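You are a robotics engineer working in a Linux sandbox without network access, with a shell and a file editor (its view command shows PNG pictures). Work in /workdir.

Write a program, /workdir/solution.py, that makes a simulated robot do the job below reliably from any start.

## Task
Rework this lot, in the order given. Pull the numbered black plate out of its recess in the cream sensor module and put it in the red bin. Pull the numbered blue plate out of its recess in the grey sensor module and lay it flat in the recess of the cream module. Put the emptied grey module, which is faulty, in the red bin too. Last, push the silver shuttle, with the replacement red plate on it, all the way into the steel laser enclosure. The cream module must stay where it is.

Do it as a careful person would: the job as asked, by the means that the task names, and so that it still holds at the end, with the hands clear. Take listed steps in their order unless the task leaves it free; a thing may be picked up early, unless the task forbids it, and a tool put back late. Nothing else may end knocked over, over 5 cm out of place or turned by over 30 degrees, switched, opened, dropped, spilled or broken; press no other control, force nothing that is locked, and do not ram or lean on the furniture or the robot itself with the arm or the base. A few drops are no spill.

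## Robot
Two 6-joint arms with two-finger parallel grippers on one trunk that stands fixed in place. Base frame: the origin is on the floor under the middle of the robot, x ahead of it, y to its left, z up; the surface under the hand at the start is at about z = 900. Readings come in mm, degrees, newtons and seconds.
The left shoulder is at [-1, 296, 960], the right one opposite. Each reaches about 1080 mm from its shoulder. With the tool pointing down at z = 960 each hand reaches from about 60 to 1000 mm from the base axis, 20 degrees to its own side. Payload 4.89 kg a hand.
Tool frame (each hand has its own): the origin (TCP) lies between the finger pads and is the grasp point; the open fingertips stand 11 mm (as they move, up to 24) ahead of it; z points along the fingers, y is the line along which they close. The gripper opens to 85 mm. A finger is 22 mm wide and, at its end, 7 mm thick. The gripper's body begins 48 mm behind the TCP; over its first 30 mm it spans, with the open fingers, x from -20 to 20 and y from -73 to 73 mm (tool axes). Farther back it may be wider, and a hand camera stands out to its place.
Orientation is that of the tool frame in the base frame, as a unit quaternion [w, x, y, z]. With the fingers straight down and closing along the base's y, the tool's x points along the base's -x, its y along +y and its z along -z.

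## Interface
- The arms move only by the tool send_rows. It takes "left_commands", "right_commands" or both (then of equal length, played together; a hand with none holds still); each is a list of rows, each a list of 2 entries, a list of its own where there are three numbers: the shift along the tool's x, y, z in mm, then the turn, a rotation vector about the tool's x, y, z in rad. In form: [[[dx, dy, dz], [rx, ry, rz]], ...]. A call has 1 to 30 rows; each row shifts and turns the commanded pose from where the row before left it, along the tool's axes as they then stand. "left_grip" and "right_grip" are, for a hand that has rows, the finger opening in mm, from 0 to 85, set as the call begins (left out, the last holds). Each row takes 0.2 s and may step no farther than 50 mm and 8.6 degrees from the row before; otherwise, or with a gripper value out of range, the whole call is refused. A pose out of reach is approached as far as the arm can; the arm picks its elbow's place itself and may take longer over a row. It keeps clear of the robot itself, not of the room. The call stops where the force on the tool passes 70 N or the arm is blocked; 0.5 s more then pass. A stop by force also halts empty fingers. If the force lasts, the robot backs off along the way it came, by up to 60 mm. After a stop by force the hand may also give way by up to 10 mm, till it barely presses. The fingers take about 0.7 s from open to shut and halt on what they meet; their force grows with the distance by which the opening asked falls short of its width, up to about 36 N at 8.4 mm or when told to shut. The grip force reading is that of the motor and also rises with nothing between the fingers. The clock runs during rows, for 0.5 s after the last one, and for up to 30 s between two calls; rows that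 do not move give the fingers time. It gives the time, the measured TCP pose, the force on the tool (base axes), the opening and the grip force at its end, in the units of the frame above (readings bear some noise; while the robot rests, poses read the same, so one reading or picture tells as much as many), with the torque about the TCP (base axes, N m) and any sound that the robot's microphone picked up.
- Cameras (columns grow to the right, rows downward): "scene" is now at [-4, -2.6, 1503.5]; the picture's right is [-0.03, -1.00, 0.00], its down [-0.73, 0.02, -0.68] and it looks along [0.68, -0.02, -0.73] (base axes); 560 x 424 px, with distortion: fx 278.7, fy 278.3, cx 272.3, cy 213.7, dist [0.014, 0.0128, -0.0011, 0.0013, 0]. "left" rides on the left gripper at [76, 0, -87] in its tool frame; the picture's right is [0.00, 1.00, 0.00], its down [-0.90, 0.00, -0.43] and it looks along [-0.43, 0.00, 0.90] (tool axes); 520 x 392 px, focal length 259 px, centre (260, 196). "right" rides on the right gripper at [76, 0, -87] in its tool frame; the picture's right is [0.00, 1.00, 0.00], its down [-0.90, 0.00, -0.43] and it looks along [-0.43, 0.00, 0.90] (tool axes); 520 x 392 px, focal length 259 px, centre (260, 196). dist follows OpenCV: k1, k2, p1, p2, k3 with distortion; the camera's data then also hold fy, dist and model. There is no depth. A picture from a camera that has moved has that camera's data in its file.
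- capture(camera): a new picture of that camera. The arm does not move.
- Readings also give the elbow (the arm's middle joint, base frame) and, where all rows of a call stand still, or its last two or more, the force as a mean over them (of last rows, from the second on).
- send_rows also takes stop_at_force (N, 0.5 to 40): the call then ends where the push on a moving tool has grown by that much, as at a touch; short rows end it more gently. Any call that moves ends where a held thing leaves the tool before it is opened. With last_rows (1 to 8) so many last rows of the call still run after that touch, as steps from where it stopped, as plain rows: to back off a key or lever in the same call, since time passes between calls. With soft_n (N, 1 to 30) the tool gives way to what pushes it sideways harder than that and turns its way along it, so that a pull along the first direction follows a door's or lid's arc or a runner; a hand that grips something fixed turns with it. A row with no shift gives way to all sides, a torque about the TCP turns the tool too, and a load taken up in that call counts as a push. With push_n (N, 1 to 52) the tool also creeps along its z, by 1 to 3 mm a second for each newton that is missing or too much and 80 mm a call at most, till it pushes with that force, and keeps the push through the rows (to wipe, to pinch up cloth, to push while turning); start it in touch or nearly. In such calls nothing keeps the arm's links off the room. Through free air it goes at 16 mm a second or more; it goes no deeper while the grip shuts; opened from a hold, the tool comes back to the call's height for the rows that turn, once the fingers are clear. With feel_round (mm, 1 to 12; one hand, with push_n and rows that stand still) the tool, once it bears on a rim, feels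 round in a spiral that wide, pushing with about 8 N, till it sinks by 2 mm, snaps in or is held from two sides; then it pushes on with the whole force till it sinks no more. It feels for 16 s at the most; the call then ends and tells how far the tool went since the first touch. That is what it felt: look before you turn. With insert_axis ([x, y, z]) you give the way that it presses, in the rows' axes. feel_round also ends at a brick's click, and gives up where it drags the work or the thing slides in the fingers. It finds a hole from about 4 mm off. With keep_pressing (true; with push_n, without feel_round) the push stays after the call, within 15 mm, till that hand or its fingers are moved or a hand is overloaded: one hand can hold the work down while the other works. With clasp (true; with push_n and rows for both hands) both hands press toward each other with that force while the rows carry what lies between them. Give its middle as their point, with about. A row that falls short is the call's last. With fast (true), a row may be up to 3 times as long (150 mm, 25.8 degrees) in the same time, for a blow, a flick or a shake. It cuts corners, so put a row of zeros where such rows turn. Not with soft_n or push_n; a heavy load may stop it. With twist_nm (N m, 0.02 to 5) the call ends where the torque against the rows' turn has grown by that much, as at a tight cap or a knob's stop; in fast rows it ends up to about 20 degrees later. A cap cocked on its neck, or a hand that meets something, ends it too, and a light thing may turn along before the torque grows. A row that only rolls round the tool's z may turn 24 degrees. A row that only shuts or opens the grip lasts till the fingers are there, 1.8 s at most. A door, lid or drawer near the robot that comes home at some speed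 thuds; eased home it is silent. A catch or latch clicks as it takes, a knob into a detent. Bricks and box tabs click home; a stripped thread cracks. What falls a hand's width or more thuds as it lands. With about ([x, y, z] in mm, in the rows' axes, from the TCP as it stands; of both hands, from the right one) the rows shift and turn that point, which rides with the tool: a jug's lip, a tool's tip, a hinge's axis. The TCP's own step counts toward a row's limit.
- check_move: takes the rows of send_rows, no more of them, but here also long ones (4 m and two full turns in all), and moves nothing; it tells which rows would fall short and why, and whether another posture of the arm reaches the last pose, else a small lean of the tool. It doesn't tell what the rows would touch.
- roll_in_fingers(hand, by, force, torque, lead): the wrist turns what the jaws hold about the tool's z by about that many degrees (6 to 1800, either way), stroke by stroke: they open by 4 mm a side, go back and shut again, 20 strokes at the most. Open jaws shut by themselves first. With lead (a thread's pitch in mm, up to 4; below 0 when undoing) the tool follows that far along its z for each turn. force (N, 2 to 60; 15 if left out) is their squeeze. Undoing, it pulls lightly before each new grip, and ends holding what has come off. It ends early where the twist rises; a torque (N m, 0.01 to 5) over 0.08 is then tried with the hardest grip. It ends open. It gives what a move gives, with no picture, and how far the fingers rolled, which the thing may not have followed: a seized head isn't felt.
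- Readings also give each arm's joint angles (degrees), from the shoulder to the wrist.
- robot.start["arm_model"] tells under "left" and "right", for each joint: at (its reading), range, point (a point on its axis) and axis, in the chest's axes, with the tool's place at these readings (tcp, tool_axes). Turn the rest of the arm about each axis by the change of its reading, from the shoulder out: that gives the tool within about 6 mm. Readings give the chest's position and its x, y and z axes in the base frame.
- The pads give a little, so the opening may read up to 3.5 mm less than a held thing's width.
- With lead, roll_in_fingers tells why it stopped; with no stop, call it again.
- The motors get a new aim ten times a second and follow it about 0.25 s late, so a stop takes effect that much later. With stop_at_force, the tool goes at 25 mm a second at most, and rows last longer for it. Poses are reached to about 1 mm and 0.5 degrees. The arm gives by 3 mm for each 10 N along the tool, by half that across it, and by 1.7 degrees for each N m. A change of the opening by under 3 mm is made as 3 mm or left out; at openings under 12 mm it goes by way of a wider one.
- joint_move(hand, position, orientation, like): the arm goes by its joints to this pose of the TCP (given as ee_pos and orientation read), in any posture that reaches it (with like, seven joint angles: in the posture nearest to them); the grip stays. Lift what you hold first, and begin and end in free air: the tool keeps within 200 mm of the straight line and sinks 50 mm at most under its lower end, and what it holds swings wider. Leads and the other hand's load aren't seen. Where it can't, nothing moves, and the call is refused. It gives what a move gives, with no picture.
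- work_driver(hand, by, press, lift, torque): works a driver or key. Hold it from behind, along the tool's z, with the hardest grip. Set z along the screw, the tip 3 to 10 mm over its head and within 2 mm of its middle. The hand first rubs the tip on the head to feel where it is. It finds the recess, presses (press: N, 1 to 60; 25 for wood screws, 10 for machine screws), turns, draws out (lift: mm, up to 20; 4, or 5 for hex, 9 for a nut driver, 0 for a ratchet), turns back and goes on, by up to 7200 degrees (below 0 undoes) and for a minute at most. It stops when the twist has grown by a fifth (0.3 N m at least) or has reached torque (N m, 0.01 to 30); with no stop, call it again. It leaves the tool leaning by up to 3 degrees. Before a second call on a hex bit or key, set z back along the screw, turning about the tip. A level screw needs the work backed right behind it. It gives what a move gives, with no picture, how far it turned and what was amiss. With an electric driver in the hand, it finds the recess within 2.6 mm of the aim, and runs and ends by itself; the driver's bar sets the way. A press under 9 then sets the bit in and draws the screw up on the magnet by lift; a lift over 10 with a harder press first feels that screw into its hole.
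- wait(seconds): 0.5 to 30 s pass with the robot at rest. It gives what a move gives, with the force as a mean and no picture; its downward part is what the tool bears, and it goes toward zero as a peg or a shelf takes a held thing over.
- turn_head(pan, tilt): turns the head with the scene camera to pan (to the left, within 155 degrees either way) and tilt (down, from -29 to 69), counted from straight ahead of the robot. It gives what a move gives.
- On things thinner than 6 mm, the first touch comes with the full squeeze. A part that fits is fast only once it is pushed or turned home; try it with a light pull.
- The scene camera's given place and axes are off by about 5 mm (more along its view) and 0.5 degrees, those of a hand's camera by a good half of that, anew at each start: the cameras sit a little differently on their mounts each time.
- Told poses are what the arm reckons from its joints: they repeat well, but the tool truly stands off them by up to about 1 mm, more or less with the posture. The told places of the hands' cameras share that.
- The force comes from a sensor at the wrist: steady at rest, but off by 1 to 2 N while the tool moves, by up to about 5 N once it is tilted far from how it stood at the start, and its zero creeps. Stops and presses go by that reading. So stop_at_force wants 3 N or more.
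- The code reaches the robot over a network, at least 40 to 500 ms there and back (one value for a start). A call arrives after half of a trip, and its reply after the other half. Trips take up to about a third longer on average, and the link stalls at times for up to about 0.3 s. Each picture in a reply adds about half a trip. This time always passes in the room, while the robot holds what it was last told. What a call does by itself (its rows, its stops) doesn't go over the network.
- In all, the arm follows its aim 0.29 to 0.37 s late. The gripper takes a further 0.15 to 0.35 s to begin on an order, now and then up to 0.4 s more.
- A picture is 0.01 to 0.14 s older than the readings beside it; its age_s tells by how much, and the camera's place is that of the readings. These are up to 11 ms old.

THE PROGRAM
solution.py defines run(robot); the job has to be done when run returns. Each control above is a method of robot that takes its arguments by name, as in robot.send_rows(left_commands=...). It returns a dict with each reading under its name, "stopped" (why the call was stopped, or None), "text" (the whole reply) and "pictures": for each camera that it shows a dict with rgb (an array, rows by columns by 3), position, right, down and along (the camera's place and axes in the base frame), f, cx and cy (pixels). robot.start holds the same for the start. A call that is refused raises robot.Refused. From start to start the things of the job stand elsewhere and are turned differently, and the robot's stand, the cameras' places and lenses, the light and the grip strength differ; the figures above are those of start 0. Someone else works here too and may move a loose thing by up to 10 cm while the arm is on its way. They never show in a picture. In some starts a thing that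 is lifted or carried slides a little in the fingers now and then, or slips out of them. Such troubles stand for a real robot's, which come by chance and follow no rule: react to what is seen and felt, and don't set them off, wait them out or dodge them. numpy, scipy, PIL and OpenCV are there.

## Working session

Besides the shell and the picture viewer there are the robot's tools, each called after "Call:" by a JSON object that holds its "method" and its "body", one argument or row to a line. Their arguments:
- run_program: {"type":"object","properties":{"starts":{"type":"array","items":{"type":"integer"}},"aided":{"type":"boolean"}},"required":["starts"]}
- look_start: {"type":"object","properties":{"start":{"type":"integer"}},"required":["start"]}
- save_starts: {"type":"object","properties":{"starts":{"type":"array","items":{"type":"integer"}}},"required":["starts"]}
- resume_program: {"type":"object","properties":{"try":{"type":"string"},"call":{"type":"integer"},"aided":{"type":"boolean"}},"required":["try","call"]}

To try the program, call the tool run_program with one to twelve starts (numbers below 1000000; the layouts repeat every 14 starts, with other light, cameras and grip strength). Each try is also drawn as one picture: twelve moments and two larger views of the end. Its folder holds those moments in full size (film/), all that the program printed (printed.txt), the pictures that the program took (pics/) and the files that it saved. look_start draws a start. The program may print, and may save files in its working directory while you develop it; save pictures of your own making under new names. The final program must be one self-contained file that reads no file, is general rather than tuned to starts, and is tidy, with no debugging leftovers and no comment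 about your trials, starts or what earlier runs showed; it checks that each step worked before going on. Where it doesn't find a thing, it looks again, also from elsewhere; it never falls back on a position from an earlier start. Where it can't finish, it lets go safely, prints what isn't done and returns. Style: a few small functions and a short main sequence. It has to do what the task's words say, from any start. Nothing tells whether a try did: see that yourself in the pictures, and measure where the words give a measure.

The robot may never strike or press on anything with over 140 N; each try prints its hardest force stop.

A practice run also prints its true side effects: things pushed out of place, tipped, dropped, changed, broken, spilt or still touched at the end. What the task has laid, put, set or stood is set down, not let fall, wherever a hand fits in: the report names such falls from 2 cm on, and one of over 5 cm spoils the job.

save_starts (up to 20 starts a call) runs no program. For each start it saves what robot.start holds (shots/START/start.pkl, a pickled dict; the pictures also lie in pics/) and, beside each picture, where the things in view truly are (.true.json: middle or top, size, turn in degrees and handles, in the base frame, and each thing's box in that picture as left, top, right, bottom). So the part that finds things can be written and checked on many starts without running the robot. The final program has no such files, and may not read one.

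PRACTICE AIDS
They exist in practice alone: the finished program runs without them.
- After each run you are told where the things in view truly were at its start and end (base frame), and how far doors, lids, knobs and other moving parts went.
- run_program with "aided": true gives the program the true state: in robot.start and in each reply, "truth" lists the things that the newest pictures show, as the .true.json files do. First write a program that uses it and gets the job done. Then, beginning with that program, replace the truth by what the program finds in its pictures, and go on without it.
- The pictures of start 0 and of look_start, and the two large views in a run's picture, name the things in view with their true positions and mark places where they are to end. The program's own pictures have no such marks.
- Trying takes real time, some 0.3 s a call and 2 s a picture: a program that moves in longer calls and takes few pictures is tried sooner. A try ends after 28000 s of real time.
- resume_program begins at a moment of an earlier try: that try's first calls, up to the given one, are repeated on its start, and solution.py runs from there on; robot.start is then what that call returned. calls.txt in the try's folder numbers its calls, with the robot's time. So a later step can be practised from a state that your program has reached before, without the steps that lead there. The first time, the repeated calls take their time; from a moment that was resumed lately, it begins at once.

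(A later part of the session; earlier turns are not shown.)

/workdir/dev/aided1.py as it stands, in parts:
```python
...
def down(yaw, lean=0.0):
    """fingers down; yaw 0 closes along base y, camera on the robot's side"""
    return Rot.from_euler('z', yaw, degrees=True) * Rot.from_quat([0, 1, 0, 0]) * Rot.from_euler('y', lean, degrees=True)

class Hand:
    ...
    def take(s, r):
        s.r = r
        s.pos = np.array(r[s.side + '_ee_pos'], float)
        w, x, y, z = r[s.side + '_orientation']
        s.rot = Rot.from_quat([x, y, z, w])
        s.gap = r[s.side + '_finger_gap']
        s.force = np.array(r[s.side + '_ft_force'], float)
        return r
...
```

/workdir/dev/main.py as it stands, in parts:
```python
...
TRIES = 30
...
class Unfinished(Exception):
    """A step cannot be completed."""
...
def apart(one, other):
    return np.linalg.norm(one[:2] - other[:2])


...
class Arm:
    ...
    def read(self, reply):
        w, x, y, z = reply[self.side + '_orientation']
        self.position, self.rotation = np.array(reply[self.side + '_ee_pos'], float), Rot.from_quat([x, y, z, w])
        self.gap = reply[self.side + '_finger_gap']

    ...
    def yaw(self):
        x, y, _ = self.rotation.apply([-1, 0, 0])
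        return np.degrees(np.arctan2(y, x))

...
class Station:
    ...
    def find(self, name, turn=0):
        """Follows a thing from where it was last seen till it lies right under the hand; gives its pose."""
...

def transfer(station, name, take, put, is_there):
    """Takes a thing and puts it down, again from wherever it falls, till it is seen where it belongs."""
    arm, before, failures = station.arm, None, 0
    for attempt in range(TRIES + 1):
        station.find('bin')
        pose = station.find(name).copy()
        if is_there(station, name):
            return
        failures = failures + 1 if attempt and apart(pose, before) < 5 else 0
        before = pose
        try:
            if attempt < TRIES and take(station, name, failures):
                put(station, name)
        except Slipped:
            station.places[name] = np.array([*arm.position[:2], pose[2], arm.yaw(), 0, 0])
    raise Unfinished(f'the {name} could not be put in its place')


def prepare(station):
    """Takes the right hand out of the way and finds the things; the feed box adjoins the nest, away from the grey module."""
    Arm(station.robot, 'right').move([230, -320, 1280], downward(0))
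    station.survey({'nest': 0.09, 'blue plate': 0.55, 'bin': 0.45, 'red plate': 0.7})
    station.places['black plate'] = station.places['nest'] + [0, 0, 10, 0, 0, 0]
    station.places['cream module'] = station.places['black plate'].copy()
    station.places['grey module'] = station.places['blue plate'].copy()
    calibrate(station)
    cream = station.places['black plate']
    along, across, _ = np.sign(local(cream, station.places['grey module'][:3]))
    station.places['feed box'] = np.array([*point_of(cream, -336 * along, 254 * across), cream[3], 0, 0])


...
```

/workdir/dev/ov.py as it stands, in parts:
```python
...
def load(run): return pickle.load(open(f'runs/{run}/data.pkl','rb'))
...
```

Call:
{"method": "run_program", "body": {
  "starts": [1016,1017],
  "aided": true
}}

```text
start 1016: the program ran to its end; ended at 282 s after 147 calls; force stops 0; side effects: none; picture: runs/063_start1016/film.png
truly, at the start (base frame, mm): marked plate middle [425.0, 251.0, 923.0], turned -90.0 degrees; reject bin middle [619.0, 240.0, 945.0], turned -41.0 degrees; marked plate middle [590.0, 30.0, 925.0], turned -90.0 degrees; recess of the cream module top [425.0, 251.0, 922.0], turned -90.0 degrees; sensor module middle [590.0, 30.0, 913.0], turned -90.0 degrees; marking shuttle middle [611.0, -234.0, 948.0], slid to 150.0 (shut 0.0, open 150.0); sensor module middle [425.0, 251.0, 911.0], turned -90.0 degrees; left lid screw of the cream module middle [425.0, 315.0, 928.0], turned to 0.0 degrees (shut 0.0, open 1800.0); right lid screw of the cream module middle [425.0, 187.0, 928.0], turned to 0.0 degrees (shut 0.0, open 1800.0); laser shutter middle [614.0, -331.0, 1098.0], slid to 99.2 (shut 0.0, open 100.0); blank plate middle [610.0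, -270.0, 955.0], turned -90.0 degrees; blue slotted tray middle [597.0, 567.0, 930.0], turned -90.0 degrees
truly, at the end (base frame, mm): marked plate middle [617.0, 241.0, 905.0], turned -41.0 degrees; reject bin middle [619.0, 240.0, 945.0], turned -41.0 degrees; marked plate middle [424.0, 252.0, 923.0], turned -90.0 degrees; recess of the cream module top [425.0, 251.0, 922.0], turned -90.0 degrees; sensor module middle [618.0, 239.0, 920.0], turned 49.0 degrees; marking shuttle middle [611.0, -384.0, 948.0], slid to -0.0 (shut 0.0, open 150.0); sensor module middle [425.0, 251.0, 911.0], turned -90.0 degrees; laser shutter middle [614.0, -331.0, 1098.0], slid to 99.2 (shut 0.0, open 100.0); electric screwdriver middle [875.0, -19.0, 1102.0], turned -90.0 degrees
truly, parts that move: marking shuttle slides from 0 (shut) to 150 (open) mm: 150 at the start, -0 to 150 on the way, -0 at the end; left lid screw of the cream module turns from 0 (shut) to 1800 (open) degrees: 0 at the start, 0 to 0 on the way, 0 at the end; right lid screw of the cream module turns from 0 (shut) to 1800 (open) degrees: 0 at the start, 0 to 0 on the way, 0 at the end; laser shutter slides from 0 (shut) to 100 (open) mm: 99.2 at the start, 99.2 to 99.2 on the way, 99.2 at the end; right lid screw of the grey module turns from 0 (shut) to 1800 (open) degrees: 0 at the start, 0 to 0 on the way, 0 at the end; left lid screw of the grey module turns from 0 (shut) to 1800 (open) degrees: 0 at the start, 0 to 0 on the way, 0 at the end

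start 1017: the program ran to its end; ended at 287 s after 145 calls; force stops 0; side effects: none; picture: runs/063_start1017/film.png
truly, at the start (base frame, mm): marked plate middle [425.0, 251.0, 923.0], turned -90.0 degrees; reject bin middle [633.0, 259.0, 945.0], turned -103.0 degrees; marked plate middle [590.0, 30.0, 925.0], turned -90.0 degrees; recess of the cream module top [425.0, 251.0, 922.0], turned -90.0 degrees; sensor module middle [590.0, 30.0, 913.0], turned -90.0 degrees; marking shuttle middle [611.0, -234.0, 948.0], slid to 150.0 (shut 0.0, open 150.0); sensor module middle [425.0, 251.0, 911.0], turned -90.0 degrees; left lid screw of the cream module middle [425.0, 315.0, 928.0], turned to 0.0 degrees (shut 0.0, open 1800.0); right lid screw of the cream module middle [425.0, 187.0, 928.0], turned to 0.0 degrees (shut 0.0, open 1800.0); laser shutter middle [614.0, -331.0, 1098.0], slid to 99.2 (shut 0.0, open 100.0); blank plate middle [610.0, -270.0, 955.0], turned -90.0 degrees; blue slotted tray middle [597.0, 567.0, 930.0], turned -90.0 degrees
truly, at the end (base frame, mm): marked plate middle [632.0, 259.0, 905.0], turned -103.0 degrees; reject bin middle [633.0, 259.0, 945.0], turned -103.0 degrees; marked plate middle [425.0, 252.0, 923.0], turned -90.0 degrees; recess of the cream module top [425.0, 251.0, 922.0], turned -90.0 degrees; sensor module middle [632.0, 258.0, 920.0], turned -13.0 degrees; marking shuttle middle [611.0, -384.0, 948.0], slid to -0.0 (shut 0.0, open 150.0); sensor module middle [425.0, 251.0, 911.0], turned -90.0 degrees; laser shutter middle [614.0, -331.0, 1098.0], slid to 99.2 (shut 0.0, open 100.0); electric screwdriver middle [875.0, -19.0, 1102.0], turned -90.0 degrees
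truly, parts that move: marking shuttle slides from 0 (shut) to 150 (open) mm: 150 at the start, -0 to 150 on the way, -0 at the end; left lid screw of the cream module turns from 0 (shut) to 1800 (open) degrees: 0 at the start, 0 to 0 on the way, 0 at the end; right lid screw of the cream module turns from 0 (shut) to 1800 (open) degrees: 0 at the start, 0 to 0 on the way, 0 at the end; laser shutter slides from 0 (shut) to 100 (open) mm: 99.2 at the start, 99.2 to 99.2 on the way, 99.2 at the end; left lid screw of the grey module turns from 0 (shut) to 1800 (open) degrees: 0 at the start, 0 to 0 on the way, 0 at the end; right lid screw of the grey module turns from 0 (shut) to 1800 (open) degrees: 0 at the start, 0 to 0 on the way, 0 at the end
```

```bash
cd /workdir && cat > solution.py <<'E'
def run(robot):
    s = robot.start
    print(s.get('stopped'), s['left_ee_pos'], s['left_finger_gap'], s['left_ft_force'])
    print([l for l in s['text'].split('\n') if 'heard' in l or 'stop' in l])
E
```

```text
(no output)
```

Call:
{"method": "resume_program", "body": {
  "try": "062_start1017",
  "call": 55
}}

```text
start 1017: the program ran to its end; ended at 109 s after 0 calls; force stops 0; side effects: marked was dropped, not set down; marked plate was let fall 11 cm into its place; picture: runs/064_start1017/film.png
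truly, at the start (base frame, mm): marked plate middle [425.0, 251.0, 923.0], turned -90.0 degrees; reject bin middle [633.0, 259.0, 945.0], turned -103.0 degrees; marked plate middle [590.0, 30.0, 925.0], turned -90.0 degrees; recess of the cream module top [425.0, 251.0, 922.0], turned -90.0 degrees; sensor module middle [590.0, 30.0, 913.0], turned -90.0 degrees; marking shuttle middle [611.0, -234.0, 948.0], slid to 150.0 (shut 0.0, open 150.0); sensor module middle [425.0, 251.0, 911.0], turned -90.0 degrees; left lid screw of the cream module middle [425.0, 315.0, 928.0], turned to 0.0 degrees (shut 0.0, open 1800.0); right lid screw of the cream module middle [425.0, 187.0, 928.0], turned to 0.0 degrees (shut 0.0, open 1800.0); laser shutter middle [614.0, -331.0, 1098.0], slid to 99.2 (shut 0.0, open 100.0); blank plate middle [610.0, -270.0, 955.0], turned -90.0 degrees; blue slotted tray middle [597.0, 567.0, 930.0], turned -90.0 degrees
truly, at the end (base frame, mm): marked plate middle [611.0, 269.0, 905.0], turned -103.0 degrees; reject bin middle [633.0, 259.0, 945.0], turned -103.0 degrees; marked plate middle [590.0, 30.0, 925.0], turned -90.0 degrees; recess of the cream module top [425.0, 251.0, 922.0], turned -90.0 degrees; sensor module middle [590.0, 30.0, 913.0], turned -90.0 degrees; marking shuttle middle [611.0, -234.0, 948.0], slid to 150.0 (shut 0.0, open 150.0); sensor module middle [425.0, 251.0, 911.0], turned -90.0 degrees; left lid screw of the cream module middle [425.0, 315.0, 928.0], turned to 0.0 degrees (shut 0.0, open 1800.0); right lid screw of the cream module middle [425.0, 187.0, 928.0], turned to 0.0 degrees (shut 0.0, open 1800.0); blue slotted tray middle [597.0, 567.0, 930.0], turned -90.0 degrees; black feed box middle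 [679.0, 587.0, 935.0], turned -90.0 degrees; electric screwdriver middle [875.0, -19.0, 1102.0], turned -90.0 degrees; laser shutter middle [614.0, -331.0, 1098.0], slid to 99.2 (shut 0.0, open 100.0)
truly, parts that move: marking shuttle slides from 0 (shut) to 150 (open) mm: 150 at the start, 150 to 150 on the way, 150 at the end; left lid screw of the cream module turns from 0 (shut) to 1800 (open) degrees: 0 at the start, 0 to 0 on the way, 0 at the end; right lid screw of the cream module turns from 0 (shut) to 1800 (open) degrees: 0 at the start, 0 to 0 on the way, 0 at the end; laser shutter slides from 0 (shut) to 100 (open) mm: 99.2 at the start, 99.2 to 99.2 on the way, 99.2 at the end
stopped in row 6 (left hand): the held thing left the tool; the commanded pose is now the measured one [633.0, 259.5, 1034.2] 26.8 [-0.3, 0.2, -0.1]
['heard: thud', 'stopped in row 6 (left hand): the held thing left the tool; the commanded pose is now the measured one']
```

Call:
{"method": "resume_program", "body": {
  "try": "062_start1016",
  "call": 236
}}

```text
start 1016: the program ran to its end; ended at 473 s after 0 calls; force stops 0; side effects: module was dropped, not set down; sensor module was let fall 8 cm into its place; picture: runs/065_start1016/film.png
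truly, at the start (base frame, mm): marked plate middle [425.0, 251.0, 923.0], turned -90.0 degrees; reject bin middle [619.0, 240.0, 945.0], turned -41.0 degrees; marked plate middle [590.0, 30.0, 925.0], turned -90.0 degrees; recess of the cream module top [425.0, 251.0, 922.0], turned -90.0 degrees; sensor module middle [590.0, 30.0, 913.0], turned -90.0 degrees; marking shuttle middle [611.0, -234.0, 948.0], slid to 150.0 (shut 0.0, open 150.0); sensor module middle [425.0, 251.0, 911.0], turned -90.0 degrees; left lid screw of the cream module middle [425.0, 315.0, 928.0], turned to 0.0 degrees (shut 0.0, open 1800.0); right lid screw of the cream module middle [425.0, 187.0, 928.0], turned to 0.0 degrees (shut 0.0, open 1800.0); laser shutter middle [614.0, -331.0, 1098.0], slid to 99.2 (shut 0.0, open 100.0); blank plate middle [610.0, -270.0, 955.0], turned -90.0 degrees; blue slotted tray middle [597.0, 567.0, 930.0], turned -90.0 degrees
truly, at the end (base frame, mm): marked plate middle [632.0, 245.0, 905.0], turned -40.0 degrees; reject bin middle [635.0, 242.0, 945.0], turned -41.0 degrees; marked plate middle [426.0, 250.0, 923.0], turned -90.0 degrees; recess of the cream module top [426.0, 250.0, 922.0], turned -90.0 degrees; sensor module middle [629.0, 245.0, 920.0], turned 45.0 degrees; marking shuttle middle [611.0, -234.0, 948.0], slid to 150.0 (shut 0.0, open 150.0); sensor module middle [426.0, 250.0, 911.0], turned -90.0 degrees; right lid screw of the cream module middle [426.0, 186.0, 928.0], turned to 0.0 degrees (shut 0.0, open 1800.0); left lid screw of the cream module middle [427.0, 314.0, 928.0], turned to 0.7 degrees (shut 0.0, open 1800.0); blue slotted tray middle [597.0, 567.0, 930.0], turned -90.0 degrees; black feed box middle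 [679.0, 587.0, 935.0], turned -90.0 degrees; electric screwdriver middle [875.0, -19.0, 1102.0], turned -90.0 degrees; laser shutter middle [614.0, -331.0, 1098.0], slid to 99.2 (shut 0.0, open 100.0)
truly, parts that move: marking shuttle slides from 0 (shut) to 150 (open) mm: 150 at the start, 150 to 150 on the way, 150 at the end; left lid screw of the cream module turns from 0 (shut) to 1800 (open) degrees: 0 at the start, 0 to 0.7 on the way, 0.7 at the end; right lid screw of the cream module turns from 0 (shut) to 1800 (open) degrees: 0 at the start, 0 to 0 on the way, 0 at the end; laser shutter slides from 0 (shut) to 100 (open) mm: 99.2 at the start, 99.2 to 99.2 on the way, 99.2 at the end
stopped in row 6 (left hand): the held thing left the tool; the commanded pose is now the measured one [636.8, 239.4, 1024.4] 0.0 [-1.1, -0.1, 0.3]
['stopped in row 6 (left hand): the held thing left the tool; the commanded pose is now the measured one']
```

```bash
cd /workdir && cp dev/main.py solution.py && python - <<'E'
from PIL import Image, ImageDraw
ns=[76,85,97,108,121,131,142,154,169,179,190,198]
W,H=390,294
im=Image.new('RGB',(W*4,H*3))
for i,n in enumerate(ns):
    p=Image.open(f'runs/062_start1016/pics/{n:03d}_left.png').resize((W,H)); ImageDraw.Draw(p).text((4,4),str(n),fill='yellow'); im.paste(p,(i%4*W,i//4*H))
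im.save('pics/v1016.png')
E
```

```text
(no output)
```

View /workdir/pics/v1016.png

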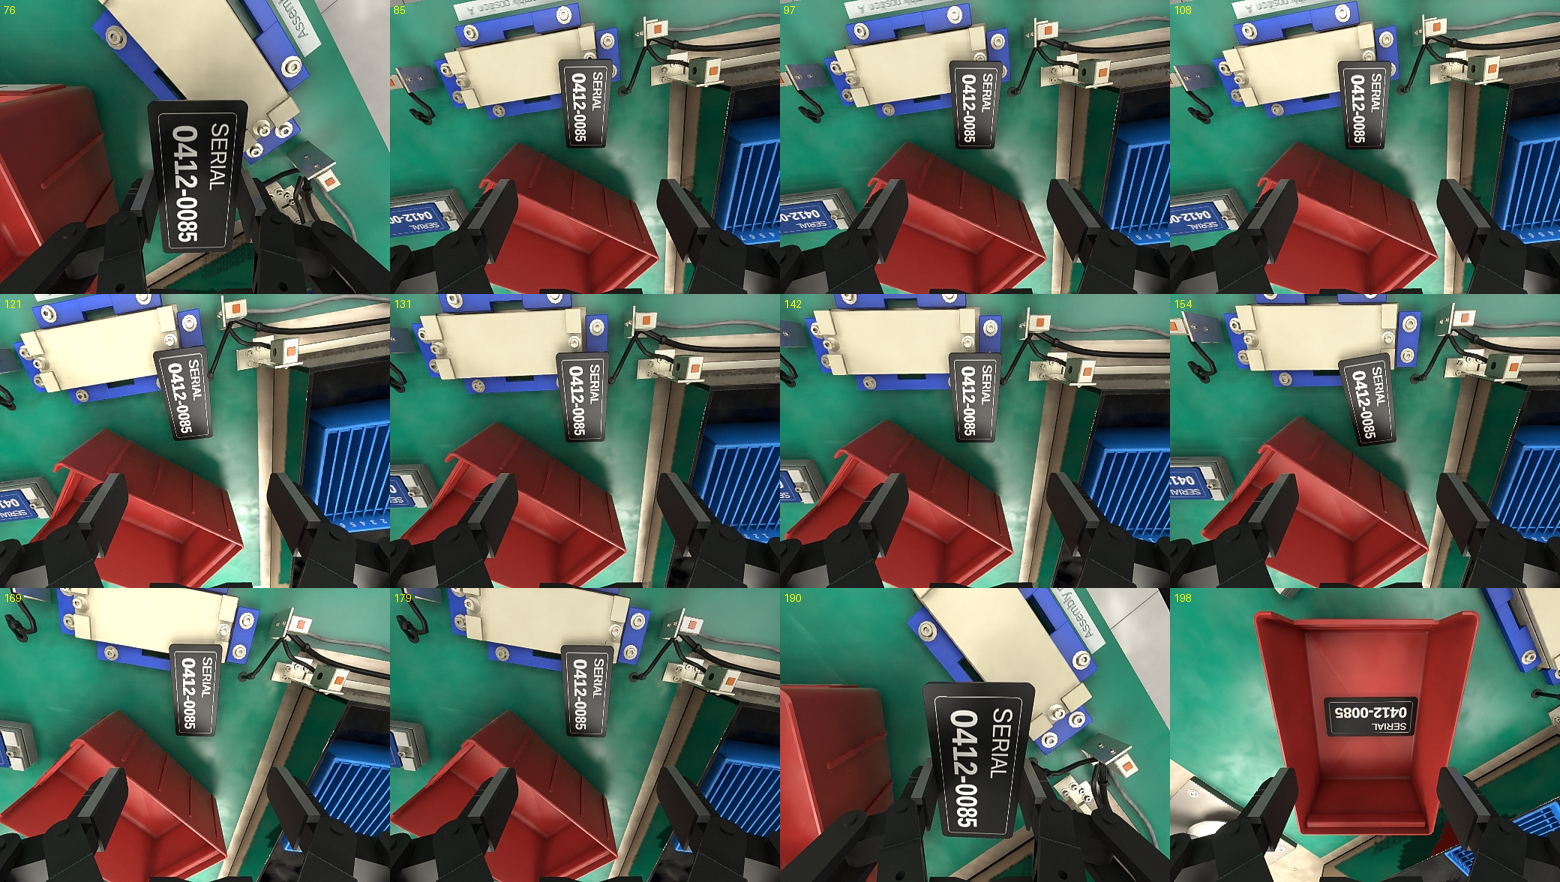

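```bash
cd /workdir && python - <<'E'
s=open('dev/main.py').read()
old=s[s.index("def transfer("):s.index("def prepare(")]
new='''def transfer(station, name, take, put, is_there):
    """Takes a thing and puts it down, again from wherever it falls, till it is seen where it belongs."""
    arm, before, failures, fell = station.arm, None, 0, False
    for attempt in range(TRIES + 1):
        station.find('bin')
        pose = station.find(name).copy()
        if is_there(station, name):
            if fell:
                print(f'The {name} fell into its place; it was not set down.')
            return
        failures = failures + 1 if attempt and apart(pose, before) < 5 else 0
        before, fell = pose, False
        try:
            if attempt < TRIES and take(station, name, failures):
                put(station, name)
        except Slipped:
            print(f'The {name} slipped out of the fingers.')
            station.places[name], fell = np.array([*arm.position[:2], pose[2], arm.yaw(), 0, 0]), True
    raise Unfinished(f'the {name} could not be put in its place')


'''
open('dev/main.py','w').write(s.replace(old,new))
E
diff dev/main_v6.py dev/main.py; cp dev/main.py solution.py; python -c "import solution"; md5sum solution.py
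```

```text
807c807
<     arm, before, failures = station.arm, None, 0
---
>     arm, before, failures, fell = station.arm, None, 0, False
811a812,813
>             if fell:
>                 print(f'The {name} fell into its place; it was not set down.')
814c816
<         before = pose
---
>         before, fell = pose, False
819c821,822
<             station.places[name] = np.array([*arm.position[:2], pose[2], arm.yaw(), 0, 0])
---
>             print(f'The {name} slipped out of the fingers.')
>             station.places[name], fell = np.array([*arm.position[:2], pose[2], arm.yaw(), 0, 0]), True
91c8bf7f7c9c500caba0674b0930c4e1  solution.py
```

Call:
{"method": "run_program", "body": {
  "starts": [1024,1025,1026,1027,1028,1029,1030,1031,1032,1033,1034,1035]
}}

```text
start 1024: the program ran to its end; ended at 290 s after 161 calls; force stops 0; side effects: none; picture: runs/066_start1024/film.png
truly, at the start (base frame, mm): marked plate middle [425.0, 251.0, 923.0], turned -90.0 degrees; reject bin middle [727.0, 149.0, 945.0], turned 176.0 degrees; marked plate middle [590.0, 30.0, 925.0], turned -90.0 degrees; recess of the cream module top [425.0, 251.0, 922.0], turned -90.0 degrees; sensor module middle [590.0, 30.0, 913.0], turned -90.0 degrees; marking shuttle middle [611.0, -234.0, 948.0], slid to 150.0 (shut 0.0, open 150.0); sensor module middle [425.0, 251.0, 911.0], turned -90.0 degrees; laser shutter middle [614.0, -331.0, 1098.0], slid to 99.2 (shut 0.0, open 100.0)
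truly, at the end (base frame, mm): reject bin middle [727.0, 149.0, 945.0], turned 176.0 degrees; marked plate middle [424.0, 253.0, 923.0], turned -90.0 degrees; recess of the cream module top [425.0, 251.0, 922.0], turned -90.0 degrees; sensor module middle [727.0, 148.0, 920.0], turned -93.0 degrees; marking shuttle middle [611.0, -384.0, 948.0], slid to -0.0 (shut 0.0, open 150.0); sensor module middle [425.0, 251.0, 911.0], turned -90.0 degrees; laser shutter middle [614.0, -331.0, 1098.0], slid to 99.2 (shut 0.0, open 100.0); electric screwdriver middle [875.0, -19.0, 1102.0], turned -90.0 degrees
truly, parts that move: marking shuttle slides from 0 (shut) to 150 (open) mm: 150 at the start, -0 to 150 on the way, -0 at the end; laser shutter slides from 0 (shut) to 100 (open) mm: 99.2 at the start, 99.2 to 99.2 on the way, 99.2 at the end; right lid screw of the cream module turns from 0 (shut) to 1800 (open) degrees: 0 at the start, 0 to 0 on the way, 0 at the end; left lid screw of the cream module turns from 0 (shut) to 1800 (open) degrees: 0 at the start, 0 to 0 on the way, 0 at the end; left lid screw of the grey module turns from 0 (shut) to 1800 (open) degrees: 0 at the start, 0 to 0 on the way, 0 at the end; right lid screw of the grey module turns from 0 (shut) to 1800 (open) degrees: 0 at the start, 0 to 0 on the way, 0 at the end

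start 1025: the program ran to its end; ended at 264 s after 147 calls; force stops 0; side effects: none; picture: runs/066_start1025/film.png
truly, at the start (base frame, mm): marked plate middle [425.0, 251.0, 923.0], turned -90.0 degrees; reject bin middle [785.0, 136.0, 945.0], turned 19.0 degrees; marked plate middle [590.0, 30.0, 925.0], turned -90.0 degrees; recess of the cream module top [425.0, 251.0, 922.0], turned -90.0 degrees; sensor module middle [590.0, 30.0, 913.0], turned -90.0 degrees; marking shuttle middle [611.0, -234.0, 948.0], slid to 150.0 (shut 0.0, open 150.0); sensor module middle [425.0, 251.0, 911.0], turned -90.0 degrees; laser shutter middle [614.0, -331.0, 1098.0], slid to 99.2 (shut 0.0, open 100.0); right lid screw of the cream module middle [425.0, 187.0, 928.0], turned to 0.0 degrees (shut 0.0, open 1800.0); left lid screw of the cream module middle [425.0, 315.0, 928.0], turned to 0.0 degrees (shut 0.0, open 1800.0); blank plate middle [610.0, -270.0, 955.0], turned -90.0 degrees
truly, at the end (base frame, mm): reject bin middle [785.0, 136.0, 945.0], turned 19.0 degrees; marked plate middle [424.0, 251.0, 923.0], turned -90.0 degrees; recess of the cream module top [425.0, 251.0, 922.0], turned -90.0 degrees; sensor module middle [786.0, 136.0, 920.0], turned -71.0 degrees; marking shuttle middle [611.0, -384.0, 948.0], slid to -0.0 (shut 0.0, open 150.0); sensor module middle [425.0, 251.0, 911.0], turned -90.0 degrees; laser shutter middle [614.0, -331.0, 1098.0], slid to 99.2 (shut 0.0, open 100.0); electric screwdriver middle [875.0, -19.0, 1102.0], turned -90.0 degrees
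truly, parts that move: marking shuttle slides from 0 (shut) to 150 (open) mm: 150 at the start, -0 to 150 on the way, -0 at the end; laser shutter slides from 0 (shut) to 100 (open) mm: 99.2 at the start, 99.2 to 99.2 on the way, 99.2 at the end; right lid screw of the cream module turns from 0 (shut) to 1800 (open) degrees: 0 at the start, 0 to 0 on the way, 0 at the end; left lid screw of the cream module turns from 0 (shut) to 1800 (open) degrees: 0 at the start, 0 to 0 on the way, 0 at the end; left lid screw of the grey module turns from 0 (shut) to 1800 (open) degrees: 0 at the start, 0 to 0 on the way, 0 at the end; right lid screw of the grey module turns from 0 (shut) to 1800 (open) degrees: 0 at the start, 0 to 0 on the way, 0 at the end

start 1026: the program ran to its end; ended at 278 s after 145 calls; force stops 0; side effects: none; picture: runs/066_start1026/film.png
truly, at the start (base frame, mm): marked plate middle [425.0, 251.0, 923.0], turned -90.0 degrees; reject bin middle [737.0, 283.0, 945.0], turned -80.0 degrees; marked plate middle [590.0, 30.0, 925.0], turned -90.0 degrees; recess of the cream module top [425.0, 251.0, 922.0], turned -90.0 degrees; sensor module middle [590.0, 30.0, 913.0], turned -90.0 degrees; marking shuttle middle [611.0, -234.0, 948.0], slid to 150.0 (shut 0.0, open 150.0); sensor module middle [425.0, 251.0, 911.0], turned -90.0 degrees; laser shutter middle [614.0, -331.0, 1098.0], slid to 99.2 (shut 0.0, open 100.0); blank plate middle [610.0, -270.0, 955.0], turned -90.0 degrees
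truly, at the end (base frame, mm): marked plate middle [735.0, 283.0, 905.0], turned -80.0 degrees; reject bin middle [737.0, 283.0, 945.0], turned -80.0 degrees; marked plate middle [425.0, 252.0, 923.0], turned -90.0 degrees; recess of the cream module top [424.0, 251.0, 922.0], turned -90.0 degrees; sensor module middle [738.0, 283.0, 920.0], turned 10.0 degrees; marking shuttle middle [611.0, -384.0, 948.0], slid to -0.0 (shut 0.0, open 150.0); sensor module middle [424.0, 251.0, 911.0], turned -90.0 degrees; laser shutter middle [614.0, -331.0, 1098.0], slid to 99.2 (shut 0.0, open 100.0); electric screwdriver middle [875.0, -19.0, 1102.0], turned -90.0 degrees
truly, parts that move: marking shuttle slides from 0 (shut) to 150 (open) mm: 150 at the start, -0 to 150 on the way, -0 at the end; laser shutter slides from 0 (shut) to 100 (open) mm: 99.2 at the start, 99.2 to 99.2 on the way, 99.2 at the end; right lid screw of the cream module turns from 0 (shut) to 1800 (open) degrees: 0 at the start, 0 to 0 on the way, 0 at the end; left lid screw of the cream module turns from 0 (shut) to 1800 (open) degrees: 0 at the start, 0 to 0 on the way, 0 at the end; right lid screw of the grey module turns from 0 (shut) to 1800 (open) degrees: 0 at the start, 0 to 0 on the way, 0 at the end; left lid screw of the grey module turns from 0 (shut) to 1800 (open) degrees: 0 at the start, 0 to 0 on the way, 0 at the end

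start 1027: the program ran to its end; ended at 280 s after 141 calls; force stops 0; side effects: none; picture: runs/066_start1027/film.png
truly, at the start (base frame, mm): marked plate middle [425.0, 201.0, 923.0], turned -90.0 degrees; reject bin middle [730.0, 235.0, 945.0], turned 58.0 degrees; marked plate middle [590.0, -20.0, 925.0], turned -90.0 degrees; recess of the cream module top [425.0, 201.0, 922.0], turned -90.0 degrees; sensor module middle [590.0, -20.0, 913.0], turned -90.0 degrees; marking shuttle middle [611.0, -284.0, 948.0], slid to 150.0 (shut 0.0, open 150.0); sensor module middle [425.0, 201.0, 911.0], turned -90.0 degrees; left lid screw of the cream module middle [425.0, 265.0, 928.0], turned to 0.0 degrees (shut 0.0, open 1800.0); right lid screw of the cream module middle [425.0, 137.0, 928.0], turned to 0.0 degrees (shut 0.0, open 1800.0); laser shutter middle [614.0, -381.0, 1098.0], slid to 99.2 (shut 0.0, open 100.0); blue slotted tray middle [597.0, 517.0, 930.0], turned -90.0 degrees; blank plate middle [610.0, -320.0, 955.0], turned -90.0 degrees
truly, at the end (base frame, mm): reject bin middle [730.0, 235.0, 945.0], turned 58.0 degrees; marked plate middle [424.0, 202.0, 923.0], turned -90.0 degrees; recess of the cream module top [425.0, 201.0, 922.0], turned -90.0 degrees; sensor module middle [730.0, 235.0, 920.0], turned -32.0 degrees; marking shuttle middle [611.0, -434.0, 948.0], slid to -0.0 (shut 0.0, open 150.0); sensor module middle [425.0, 201.0, 911.0], turned -90.0 degrees; laser shutter middle [614.0, -381.0, 1098.0], slid to 99.2 (shut 0.0, open 100.0)
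truly, parts that move: marking shuttle slides from 0 (shut) to 150 (open) mm: 150 at the start, -0 to 150 on the way, -0 at the end; left lid screw of the cream module turns from 0 (shut) to 1800 (open) degrees: 0 at the start, 0 to 0 on the way, 0 at the end; right lid screw of the cream module turns from 0 (shut) to 1800 (open) degrees: 0 at the start, 0 to 0 on the way, 0 at the end; laser shutter slides from 0 (shut) to 100 (open) mm: 99.2 at the start, 99.2 to 99.2 on the way, 99.2 at the end; left lid screw of the grey module turns from 0 (shut) to 1800 (open) degrees: 0 at the start, 0 to 0 on the way, 0 at the end; right lid screw of the grey module turns from 0 (shut) to 1800 (open) degrees: 0 at the start, 0 to 0 on the way, 0 at the end

start 1028: the program ran to its end; ended at 292 s after 168 calls; force stops 0; side effects: none; picture: runs/066_start1028/film.png
truly, at the start (base frame, mm): marked plate middle [475.0, 201.0, 923.0], turned -90.0 degrees; reject bin middle [807.0, 261.0, 945.0], turned 88.0 degrees; marked plate middle [640.0, -20.0, 925.0], turned -90.0 degrees; recess of the cream module top [475.0, 201.0, 922.0], turned -90.0 degrees; sensor module middle [640.0, -20.0, 913.0], turned -90.0 degrees; marking shuttle middle [661.0, -284.0, 948.0], slid to 150.0 (shut 0.0, open 150.0); sensor module middle [475.0, 201.0, 911.0], turned -90.0 degrees; laser shutter middle [664.0, -381.0, 1098.0], slid to 99.2 (shut 0.0, open 100.0); blank plate middle [660.0, -320.0, 955.0], turned -90.0 degrees
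truly, at the end (base frame, mm): reject bin middle [807.0, 261.0, 945.0], turned 88.0 degrees; marked plate middle [475.0, 201.0, 923.0], turned -90.0 degrees; recess of the cream module top [475.0, 201.0, 922.0], turned -90.0 degrees; sensor module middle [807.0, 261.0, 920.0], turned -2.0 degrees; marking shuttle middle [661.0, -434.0, 948.0], slid to -0.0 (shut 0.0, open 150.0); sensor module middle [475.0, 201.0, 911.0], turned -90.0 degrees
truly, parts that move: marking shuttle slides from 0 (shut) to 150 (open) mm: 150 at the start, -0 to 150 on the way, -0 at the end; laser shutter slides from 0 (shut) to 100 (open) mm: 99.2 at the start, 99.2 to 99.2 on the way, 99.2 at the end; left lid screw of the cream module turns from 0 (shut) to 1800 (open) degrees: 0 at the start, 0 to 0 on the way, 0 at the end; right lid screw of the cream module turns from 0 (shut) to 1800 (open) degrees: 0 at the start, 0 to 0 on the way, 0 at the end; right lid screw of the grey module turns from 0 (shut) to 1800 (open) degrees: 0 at the start, 0 to 0 on the way, 0 at the end; left lid screw of the grey module turns from 0 (shut) to 1800 (open) degrees: 0 at the start, 0 to 0 on the way, 0 at the end
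The grey module slipped out of the fingers.
The grey module slipped out of the fingers.

start 1029: the program ran to its end; ended at 301 s after 148 calls; force stops 0; side effects: none; picture: runs/066_start1029/film.png
truly, at the start (base frame, mm): marked plate middle [475.0, 301.0, 923.0], turned -90.0 degrees; reject bin middle [702.0, 280.0, 945.0], turned 167.0 degrees; marked plate middle [640.0, 80.0, 925.0], turned -90.0 degrees; recess of the cream module top [475.0, 301.0, 922.0], turned -90.0 degrees; sensor module middle [640.0, 80.0, 913.0], turned -90.0 degrees; marking shuttle middle [661.0, -184.0, 948.0], slid to 150.0 (shut 0.0, open 150.0); sensor module middle [475.0, 301.0, 911.0], turned -90.0 degrees; laser shutter middle [664.0, -281.0, 1098.0], slid to 99.2 (shut 0.0, open 100.0); blank plate middle [660.0, -220.0, 955.0], turned -90.0 degrees
truly, at the end (base frame, mm): reject bin middle [702.0, 280.0, 945.0], turned 167.0 degrees; marked plate middle [473.0, 302.0, 923.0], turned -90.0 degrees; recess of the cream module top [474.0, 301.0, 922.0], turned -90.0 degrees; sensor module middle [701.0, 279.0, 920.0], turned -103.0 degrees; marking shuttle middle [661.0, -334.0, 948.0], slid to -0.0 (shut 0.0, open 150.0); sensor module middle [474.0, 301.0, 911.0], turned -90.0 degrees; laser shutter middle [664.0, -281.0, 1098.0], slid to 99.2 (shut 0.0, open 100.0)
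truly, parts that move: marking shuttle slides from 0 (shut) to 150 (open) mm: 150 at the start, -0 to 150 on the way, -0 at the end; laser shutter slides from 0 (shut) to 100 (open) mm: 99.2 at the start, 99.2 to 99.2 on the way, 99.2 at the end; left lid screw of the cream module turns from 0 (shut) to 1800 (open) degrees: 0 at the start, 0 to 0 on the way, 0 at the end; right lid screw of the cream module turns from 0 (shut) to 1800 (open) degrees: 0 at the start, 0 to 0 on the way, 0 at the end; left lid screw of the grey module turns from 0 (shut) to 1800 (open) degrees: 0 at the start, 0 to 0 on the way, 0 at the end; right lid screw of the grey module turns from 0 (shut) to 1800 (open) degrees: 0 at the start, 0 to 0 on the way, 0 at the end

start 1030: the program ran to its end; ended at 443 s after 240 calls; force stops 0; side effects: none; picture: runs/066_start1030/film.png
truly, at the start (base frame, mm): marked plate middle [425.0, 251.0, 923.0], turned -90.0 degrees; reject bin middle [619.0, 240.0, 945.0], turned -41.0 degrees; marked plate middle [590.0, 30.0, 925.0], turned -90.0 degrees; recess of the cream module top [425.0, 251.0, 922.0], turned -90.0 degrees; sensor module middle [590.0, 30.0, 913.0], turned -90.0 degrees; marking shuttle middle [611.0, -234.0, 948.0], slid to 150.0 (shut 0.0, open 150.0); sensor module middle [425.0, 251.0, 911.0], turned -90.0 degrees; laser shutter middle [614.0, -331.0, 1098.0], slid to 99.2 (shut 0.0, open 100.0); right lid screw of the cream module middle [425.0, 187.0, 928.0], turned to 0.0 degrees (shut 0.0, open 1800.0); blank plate middle [610.0, -270.0, 955.0], turned -90.0 degrees; electric screwdriver middle [875.0, -19.0, 1102.0], turned -90.0 degrees
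truly, at the end (base frame, mm): marked plate middle [650.0, 227.0, 905.0], turned 152.0 degrees; reject bin middle [650.0, 225.0, 945.0], turned -28.0 degrees; marked plate middle [425.0, 250.0, 923.0], turned -90.0 degrees; recess of the cream module top [425.0, 252.0, 922.0], turned -92.0 degrees; sensor module middle [651.0, 226.0, 920.0], turned -117.0 degrees; marking shuttle middle [611.0, -384.0, 948.0], slid to -0.0 (shut 0.0, open 150.0); sensor module middle [425.0, 252.0, 911.0], turned -92.0 degrees; laser shutter middle [614.0, -331.0, 1098.0], slid to 99.2 (shut 0.0, open 100.0); electric screwdriver middle [875.0, -19.0, 1102.0], turned -90.0 degrees
truly, parts that move: marking shuttle slides from 0 (shut) to 150 (open) mm: 150 at the start, -0 to 150 on the way, -0 at the end; laser shutter slides from 0 (shut) to 100 (open) mm: 99.2 at the start, 99.2 to 99.2 on the way, 99.2 at the end; right lid screw of the cream module turns from 0 (shut) to 1800 (open) degrees: 0 at the start, 0 to 0 on the way, 0 at the end; left lid screw of the cream module turns from 0 (shut) to 1800 (open) degrees: 0 at the start, 0 to 0.5 on the way, 0 at the end; right lid screw of the grey module turns from 0 (shut) to 1800 (open) degrees: 0 at the start, 0 to 0 on the way, 0 at the end; left lid screw of the grey module turns from 0 (shut) to 1800 (open) degrees: 0 at the start, 0 to 0 on the way, 0 at the end
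The black plate slipped out of the fingers.

start 1031: the program ran to its end; ended at 291 s after 161 calls; force stops 0; side effects: none; picture: runs/066_start1031/film.png
truly, at the start (base frame, mm): marked plate middle [425.0, 251.0, 923.0], turned -90.0 degrees; reject bin middle [633.0, 259.0, 945.0], turned -103.0 degrees; marked plate middle [590.0, 30.0, 925.0], turned -90.0 degrees; recess of the cream module top [425.0, 251.0, 922.0], turned -90.0 degrees; sensor module middle [590.0, 30.0, 913.0], turned -90.0 degrees; marking shuttle middle [611.0, -234.0, 948.0], slid to 150.0 (shut 0.0, open 150.0); sensor module middle [425.0, 251.0, 911.0], turned -90.0 degrees; left lid screw of the cream module middle [425.0, 315.0, 928.0], turned to 0.0 degrees (shut 0.0, open 1800.0); right lid screw of the cream module middle [425.0, 187.0, 928.0], turned to 0.0 degrees (shut 0.0, open 1800.0); left lid screw of the grey module middle [590.0, 94.0, 930.0], turned to 0.0 degrees (shut 0.0, open 1800.0); laser shutter middle [614.0, -331.0, 1098.0], slid to 99.2 (shut 0.0, open 100.0); right lid screw of the grey module middle [590.0, -34.0, 930.0], turned to 0.0 degrees (shut 0.0, open 1800.0); blue slotted tray middle [597.0, 567.0, 930.0], turned -90.0 degrees; electric screwdriver middle [875.0, -19.0, 1102.0], turned -90.0 degrees; blank plate middle [610.0, -270.0, 955.0], turned -90.0 degrees
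truly, at the end (base frame, mm): marked plate middle [632.0, 260.0, 905.0], turned -103.0 degrees; reject bin middle [633.0, 259.0, 945.0], turned -103.0 degrees; marked plate middle [425.0, 251.0, 923.0], turned -90.0 degrees; recess of the cream module top [425.0, 251.0, 922.0], turned -90.0 degrees; sensor module middle [633.0, 258.0, 920.0], turned -13.0 degrees; marking shuttle middle [611.0, -384.0, 948.0], slid to -0.0 (shut 0.0, open 150.0); sensor module middle [425.0, 251.0, 911.0], turned -90.0 degrees; laser shutter middle [614.0, -331.0, 1098.0], slid to 99.2 (shut 0.0, open 100.0); electric screwdriver middle [875.0, -19.0, 1102.0], turned -90.0 degrees
truly, parts that move: marking shuttle slides from 0 (shut) to 150 (open) mm: 150 at the start, -0 to 150 on the way, -0 at the end; left lid screw of the cream module turns from 0 (shut) to 1800 (open) degrees: 0 at the start, 0 to 0 on the way, 0 at the end; right lid screw of the cream module turns from 0 (shut) to 1800 (open) degrees: 0 at the start, 0 to 0 on the way, 0 at the end; left lid screw of the grey module turns from 0 (shut) to 1800 (open) degrees: 0 at the start, 0 to 0 on the way, 0 at the end; laser shutter slides from 0 (shut) to 100 (open) mm: 99.2 at the start, 99.2 to 99.2 on the way, 99.2 at the end; right lid screw of the grey module turns from 0 (shut) to 1800 (open) degrees: 0 at the start, 0 to 0 on the way, 0 at the end
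The grey module slipped out of the fingers.

start 1032: the program ran to its end; ended at 434 s after 202 calls; force stops 0; side effects: none; picture: runs/066_start1032/film.png
truly, at the start (base frame, mm): marked plate middle [425.0, 251.0, 923.0], turned -90.0 degrees; reject bin middle [740.0, 219.0, 945.0], turned 103.0 degrees; marked plate middle [590.0, 30.0, 925.0], turned -90.0 degrees; recess of the cream module top [425.0, 251.0, 922.0], turned -90.0 degrees; sensor module middle [590.0, 30.0, 913.0], turned -90.0 degrees; marking shuttle middle [611.0, -234.0, 948.0], slid to 150.0 (shut 0.0, open 150.0); sensor module middle [425.0, 251.0, 911.0], turned -90.0 degrees; laser shutter middle [614.0, -331.0, 1098.0], slid to 99.2 (shut 0.0, open 100.0); blank plate middle [610.0, -270.0, 955.0], turned -90.0 degrees
truly, at the end (base frame, mm): marked plate middle [740.0, 219.0, 905.0], turned -77.0 degrees; reject bin middle [740.0, 219.0, 945.0], turned 103.0 degrees; marked plate middle [425.0, 253.0, 923.0], turned -90.0 degrees; recess of the cream module top [425.0, 251.0, 922.0], turned -90.0 degrees; sensor module middle [741.0, 220.0, 920.0], turned 13.0 degrees; marking shuttle middle [611.0, -384.0, 948.0], slid to -0.0 (shut 0.0, open 150.0); sensor module middle [425.0, 251.0, 911.0], turned -90.0 degrees; laser shutter middle [614.0, -331.0, 1098.0], slid to 99.2 (shut 0.0, open 100.0); electric screwdriver middle [875.0, -19.0, 1102.0], turned -90.0 degrees
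truly, parts that move: marking shuttle slides from 0 (shut) to 150 (open) mm: 150 at the start, -0 to 150 on the way, -0 at the end; laser shutter slides from 0 (shut) to 100 (open) mm: 99.2 at the start, 99.2 to 99.2 on the way, 99.2 at the end; right lid screw of the cream module turns from 0 (shut) to 1800 (open) degrees: 0 at the start, 0 to 0 on the way, 0 at the end; left lid screw of the cream module turns from 0 (shut) to 1800 (open) degrees: 0 at the start, 0 to 0 on the way, 0 at the end; left lid screw of the grey module turns from 0 (shut) to 1800 (open) degrees: 0 at the start, 0 to 0 on the way, 0 at the end; right lid screw of the grey module turns from 0 (shut) to 1800 (open) degrees: 0 at the start, 0 to 0 on the way, 0 at the end
The blue plate slipped out of the fingers.
The blue plate slipped out of the fingers.
The grey module slipped out of the fingers.
The grey module slipped out of the fingers.

start 1033: the program ran to its end; ended at 260 s after 147 calls; force stops 0; side effects: none; picture: runs/066_start1033/film.png
truly, at the start (base frame, mm): marked plate middle [425.0, 201.0, 923.0], turned -90.0 degrees; reject bin middle [757.0, 157.0, 945.0], turned -142.0 degrees; marked plate middle [590.0, -20.0, 925.0], turned -90.0 degrees; recess of the cream module top [425.0, 201.0, 922.0], turned -90.0 degrees; sensor module middle [590.0, -20.0, 913.0], turned -90.0 degrees; marking shuttle middle [611.0, -284.0, 948.0], slid to 150.0 (shut 0.0, open 150.0); sensor module middle [425.0, 201.0, 911.0], turned -90.0 degrees; right lid screw of the cream module middle [425.0, 137.0, 928.0], turned to 0.0 degrees (shut 0.0, open 1800.0); laser shutter middle [614.0, -381.0, 1098.0], slid to 99.2 (shut 0.0, open 100.0); left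 lid screw of the cream module middle [425.0, 265.0, 928.0], turned to 0.0 degrees (shut 0.0, open 1800.0); blank plate middle [610.0, -320.0, 955.0], turned -90.0 degrees
truly, at the end (base frame, mm): reject bin middle [757.0, 157.0, 945.0], turned -142.0 degrees; marked plate middle [426.0, 201.0, 923.0], turned -89.0 degrees; recess of the cream module top [425.0, 201.0, 922.0], turned -90.0 degrees; sensor module middle [757.0, 157.0, 920.0], turned -52.0 degrees; marking shuttle middle [611.0, -434.0, 948.0], slid to -0.0 (shut 0.0, open 150.0); sensor module middle [425.0, 201.0, 911.0], turned -90.0 degrees; laser shutter middle [614.0, -381.0, 1098.0], slid to 99.2 (shut 0.0, open 100.0)
truly, parts that move: marking shuttle slides from 0 (shut) to 150 (open) mm: 150 at the start, -0 to 150 on the way, -0 at the end; right lid screw of the cream module turns from 0 (shut) to 1800 (open) degrees: 0 at the start, 0 to 0 on the way, 0 at the end; laser shutter slides from 0 (shut) to 100 (open) mm: 99.2 at the start, 99.2 to 99.2 on the way, 99.2 at the end; left lid screw of the cream module turns from 0 (shut) to 1800 (open) degrees: 0 at the start, 0 to 0 on the way, 0 at the end; left lid screw of the grey module turns from 0 (shut) to 1800 (open) degrees: 0 at the start, 0 to 0 on the way, 0 at the end; right lid screw of the grey module turns from 0 (shut) to 1800 (open) degrees: 0 at the start, 0 to 0 on the way, 0 at the end

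start 1034: the program ran to its end; ended at 290 s after 147 calls; force stops 0; side effects: none; picture: runs/066_start1034/film.png
truly, at the start (base frame, mm): marked plate middle [475.0, 251.0, 923.0], turned -90.0 degrees; reject bin middle [752.0, 286.0, 945.0], turned 133.0 degrees; marked plate middle [640.0, 30.0, 925.0], turned -90.0 degrees; recess of the cream module top [475.0, 251.0, 922.0], turned -90.0 degrees; sensor module middle [640.0, 30.0, 913.0], turned -90.0 degrees; marking shuttle middle [661.0, -234.0, 948.0], slid to 150.0 (shut 0.0, open 150.0); sensor module middle [475.0, 251.0, 911.0], turned -90.0 degrees; laser shutter middle [664.0, -331.0, 1098.0], slid to 99.2 (shut 0.0, open 100.0); right lid screw of the cream module middle [475.0, 187.0, 928.0], turned to 0.0 degrees (shut 0.0, open 1800.0); blank plate middle [660.0, -270.0, 955.0], turned -90.0 degrees
truly, at the end (base frame, mm): reject bin middle [752.0, 286.0, 945.0], turned 133.0 degrees; marked plate middle [474.0, 252.0, 923.0], turned -90.0 degrees; recess of the cream module top [476.0, 251.0, 922.0], turned -89.0 degrees; sensor module middle [753.0, 287.0, 920.0], turned 43.0 degrees; marking shuttle middle [661.0, -384.0, 948.0], slid to -0.0 (shut 0.0, open 150.0); sensor module middle [476.0, 251.0, 911.0], turned -89.0 degrees
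truly, parts that move: marking shuttle slides from 0 (shut) to 150 (open) mm: 150 at the start, -0 to 150 on the way, -0 at the end; laser shutter slides from 0 (shut) to 100 (open) mm: 99.2 at the start, 99.2 to 99.2 on the way, 99.2 at the end; right lid screw of the cream module turns from 0 (shut) to 1800 (open) degrees: 0 at the start, 0 to 0 on the way, 0 at the end; left lid screw of the cream module turns from 0 (shut) to 1800 (open) degrees: 0 at the start, 0 to 0 on the way, 0 at the end; right lid screw of the grey module turns from 0 (shut) to 1800 (open) degrees: 0 at the start, 0 to 0 on the way, 0 at the end; left lid screw of the grey module turns from 0 (shut) to 1800 (open) degrees: 0 at the start, 0 to 0 on the way, 0 at the end

start 1035: the program ran to its end; ended at 339 s after 165 calls; force stops 0; side effects: none; picture: runs/066_start1035/film.png
truly, at the start (base frame, mm): marked plate middle [475.0, 251.0, 923.0], turned -90.0 degrees; reject bin middle [641.0, 247.0, 945.0], turned 71.0 degrees; marked plate middle [640.0, 30.0, 925.0], turned -90.0 degrees; recess of the cream module top [475.0, 251.0, 922.0], turned -90.0 degrees; sensor module middle [640.0, 30.0, 913.0], turned -90.0 degrees; marking shuttle middle [661.0, -234.0, 948.0], slid to 150.0 (shut 0.0, open 150.0); sensor module middle [475.0, 251.0, 911.0], turned -90.0 degrees; laser shutter middle [664.0, -331.0, 1098.0], slid to 99.2 (shut 0.0, open 100.0)
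truly, at the end (base frame, mm): marked plate middle [668.0, 250.0, 905.0], turned -108.0 degrees; reject bin middle [670.0, 247.0, 945.0], turned 71.0 degrees; marked plate middle [473.0, 253.0, 923.0], turned -90.0 degrees; recess of the cream module top [475.0, 252.0, 922.0], turned -90.0 degrees; sensor module middle [670.0, 247.0, 920.0], turned -19.0 degrees; marking shuttle middle [661.0, -384.0, 948.0], slid to -0.0 (shut 0.0, open 150.0); sensor module middle [475.0, 252.0, 911.0], turned -90.0 degrees
truly, parts that move: marking shuttle slides from 0 (shut) to 150 (open) mm: 150 at the start, -0 to 150 on the way, -0 at the end; laser shutter slides from 0 (shut) to 100 (open) mm: 99.2 at the start, 99.2 to 99.2 on the way, 99.2 at the end; left lid screw of the cream module turns from 0 (shut) to 1800 (open) degrees: 0 at the start, 0 to 0 on the way, 0 at the end; right lid screw of the cream module turns from 0 (shut) to 1800 (open) degrees: 0 at the start, 0 to 0 on the way, 0 at the end; left lid screw of the grey module turns from 0 (shut) to 1800 (open) degrees: 0 at the start, 0 to 0 on the way, 0 at the end; right lid screw of the grey module turns from 0 (shut) to 1800 (open) degrees: 0 at the start, 0 to 0 on the way, 0 at the end
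```

```bash
cd /workdir && python - <<'E'
import json,glob,numpy as np
from PIL import Image, ImageDraw
ends={1024:((727,149),(425,251)),1025:((785,136),(425,251)),1026:((737,283),(425,251)),1027:((730,235),(425,201)),1028:((807,261),(475,201)),1029:((702,280),(475,301)),
1030:((650,225),(425,251)),1031:((633,259),(425,251)),1032:((740,219),(425,251)),1033:((757,157),(425,201)),1034:((752,286),(475,251)),1035:((670,247),(475,251))}
W,H=234,176
im=Image.new('RGB',(W*8,H*6))
for k,(s,(b,c)) in enumerate(ends.items()):
    P=[(f[:-5]+'.png',np.array(json.load(open(f))['position'])) for f in sorted(glob.glob(f'runs/066_start{s}/pics/*_left.json'))]
    nb=[f for f,p in P if np.hypot(*(p[:2]-b))<95 and abs(p[2]-1132)<6]
    nc=[f for f,p in P if np.hypot(*(p[:2]-c))<110 and p[2]<1060]
    for j,f in enumerate([nb[-3],nc[-1],nb[-1],P[-1][0]]):
        p=Image.open(f).resize((W,H)); ImageDraw.Draw(p).text((3,3),f'{s} {f[-12:-9]}',fill='yellow'); im.paste(p,((k%2*4+j)*W,k//2*H))
im.save('pics/ends.png')
E
cmp solution.py runs/066_start1035/solution.py && echo same; cat runs/066_start10*/printed.txt | sort | uniq -c
```

```text
same
      1 The black plate slipped out of the fingers.
      2 The blue plate slipped out of the fingers.
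      5 The grey module slipped out of the fingers.
```

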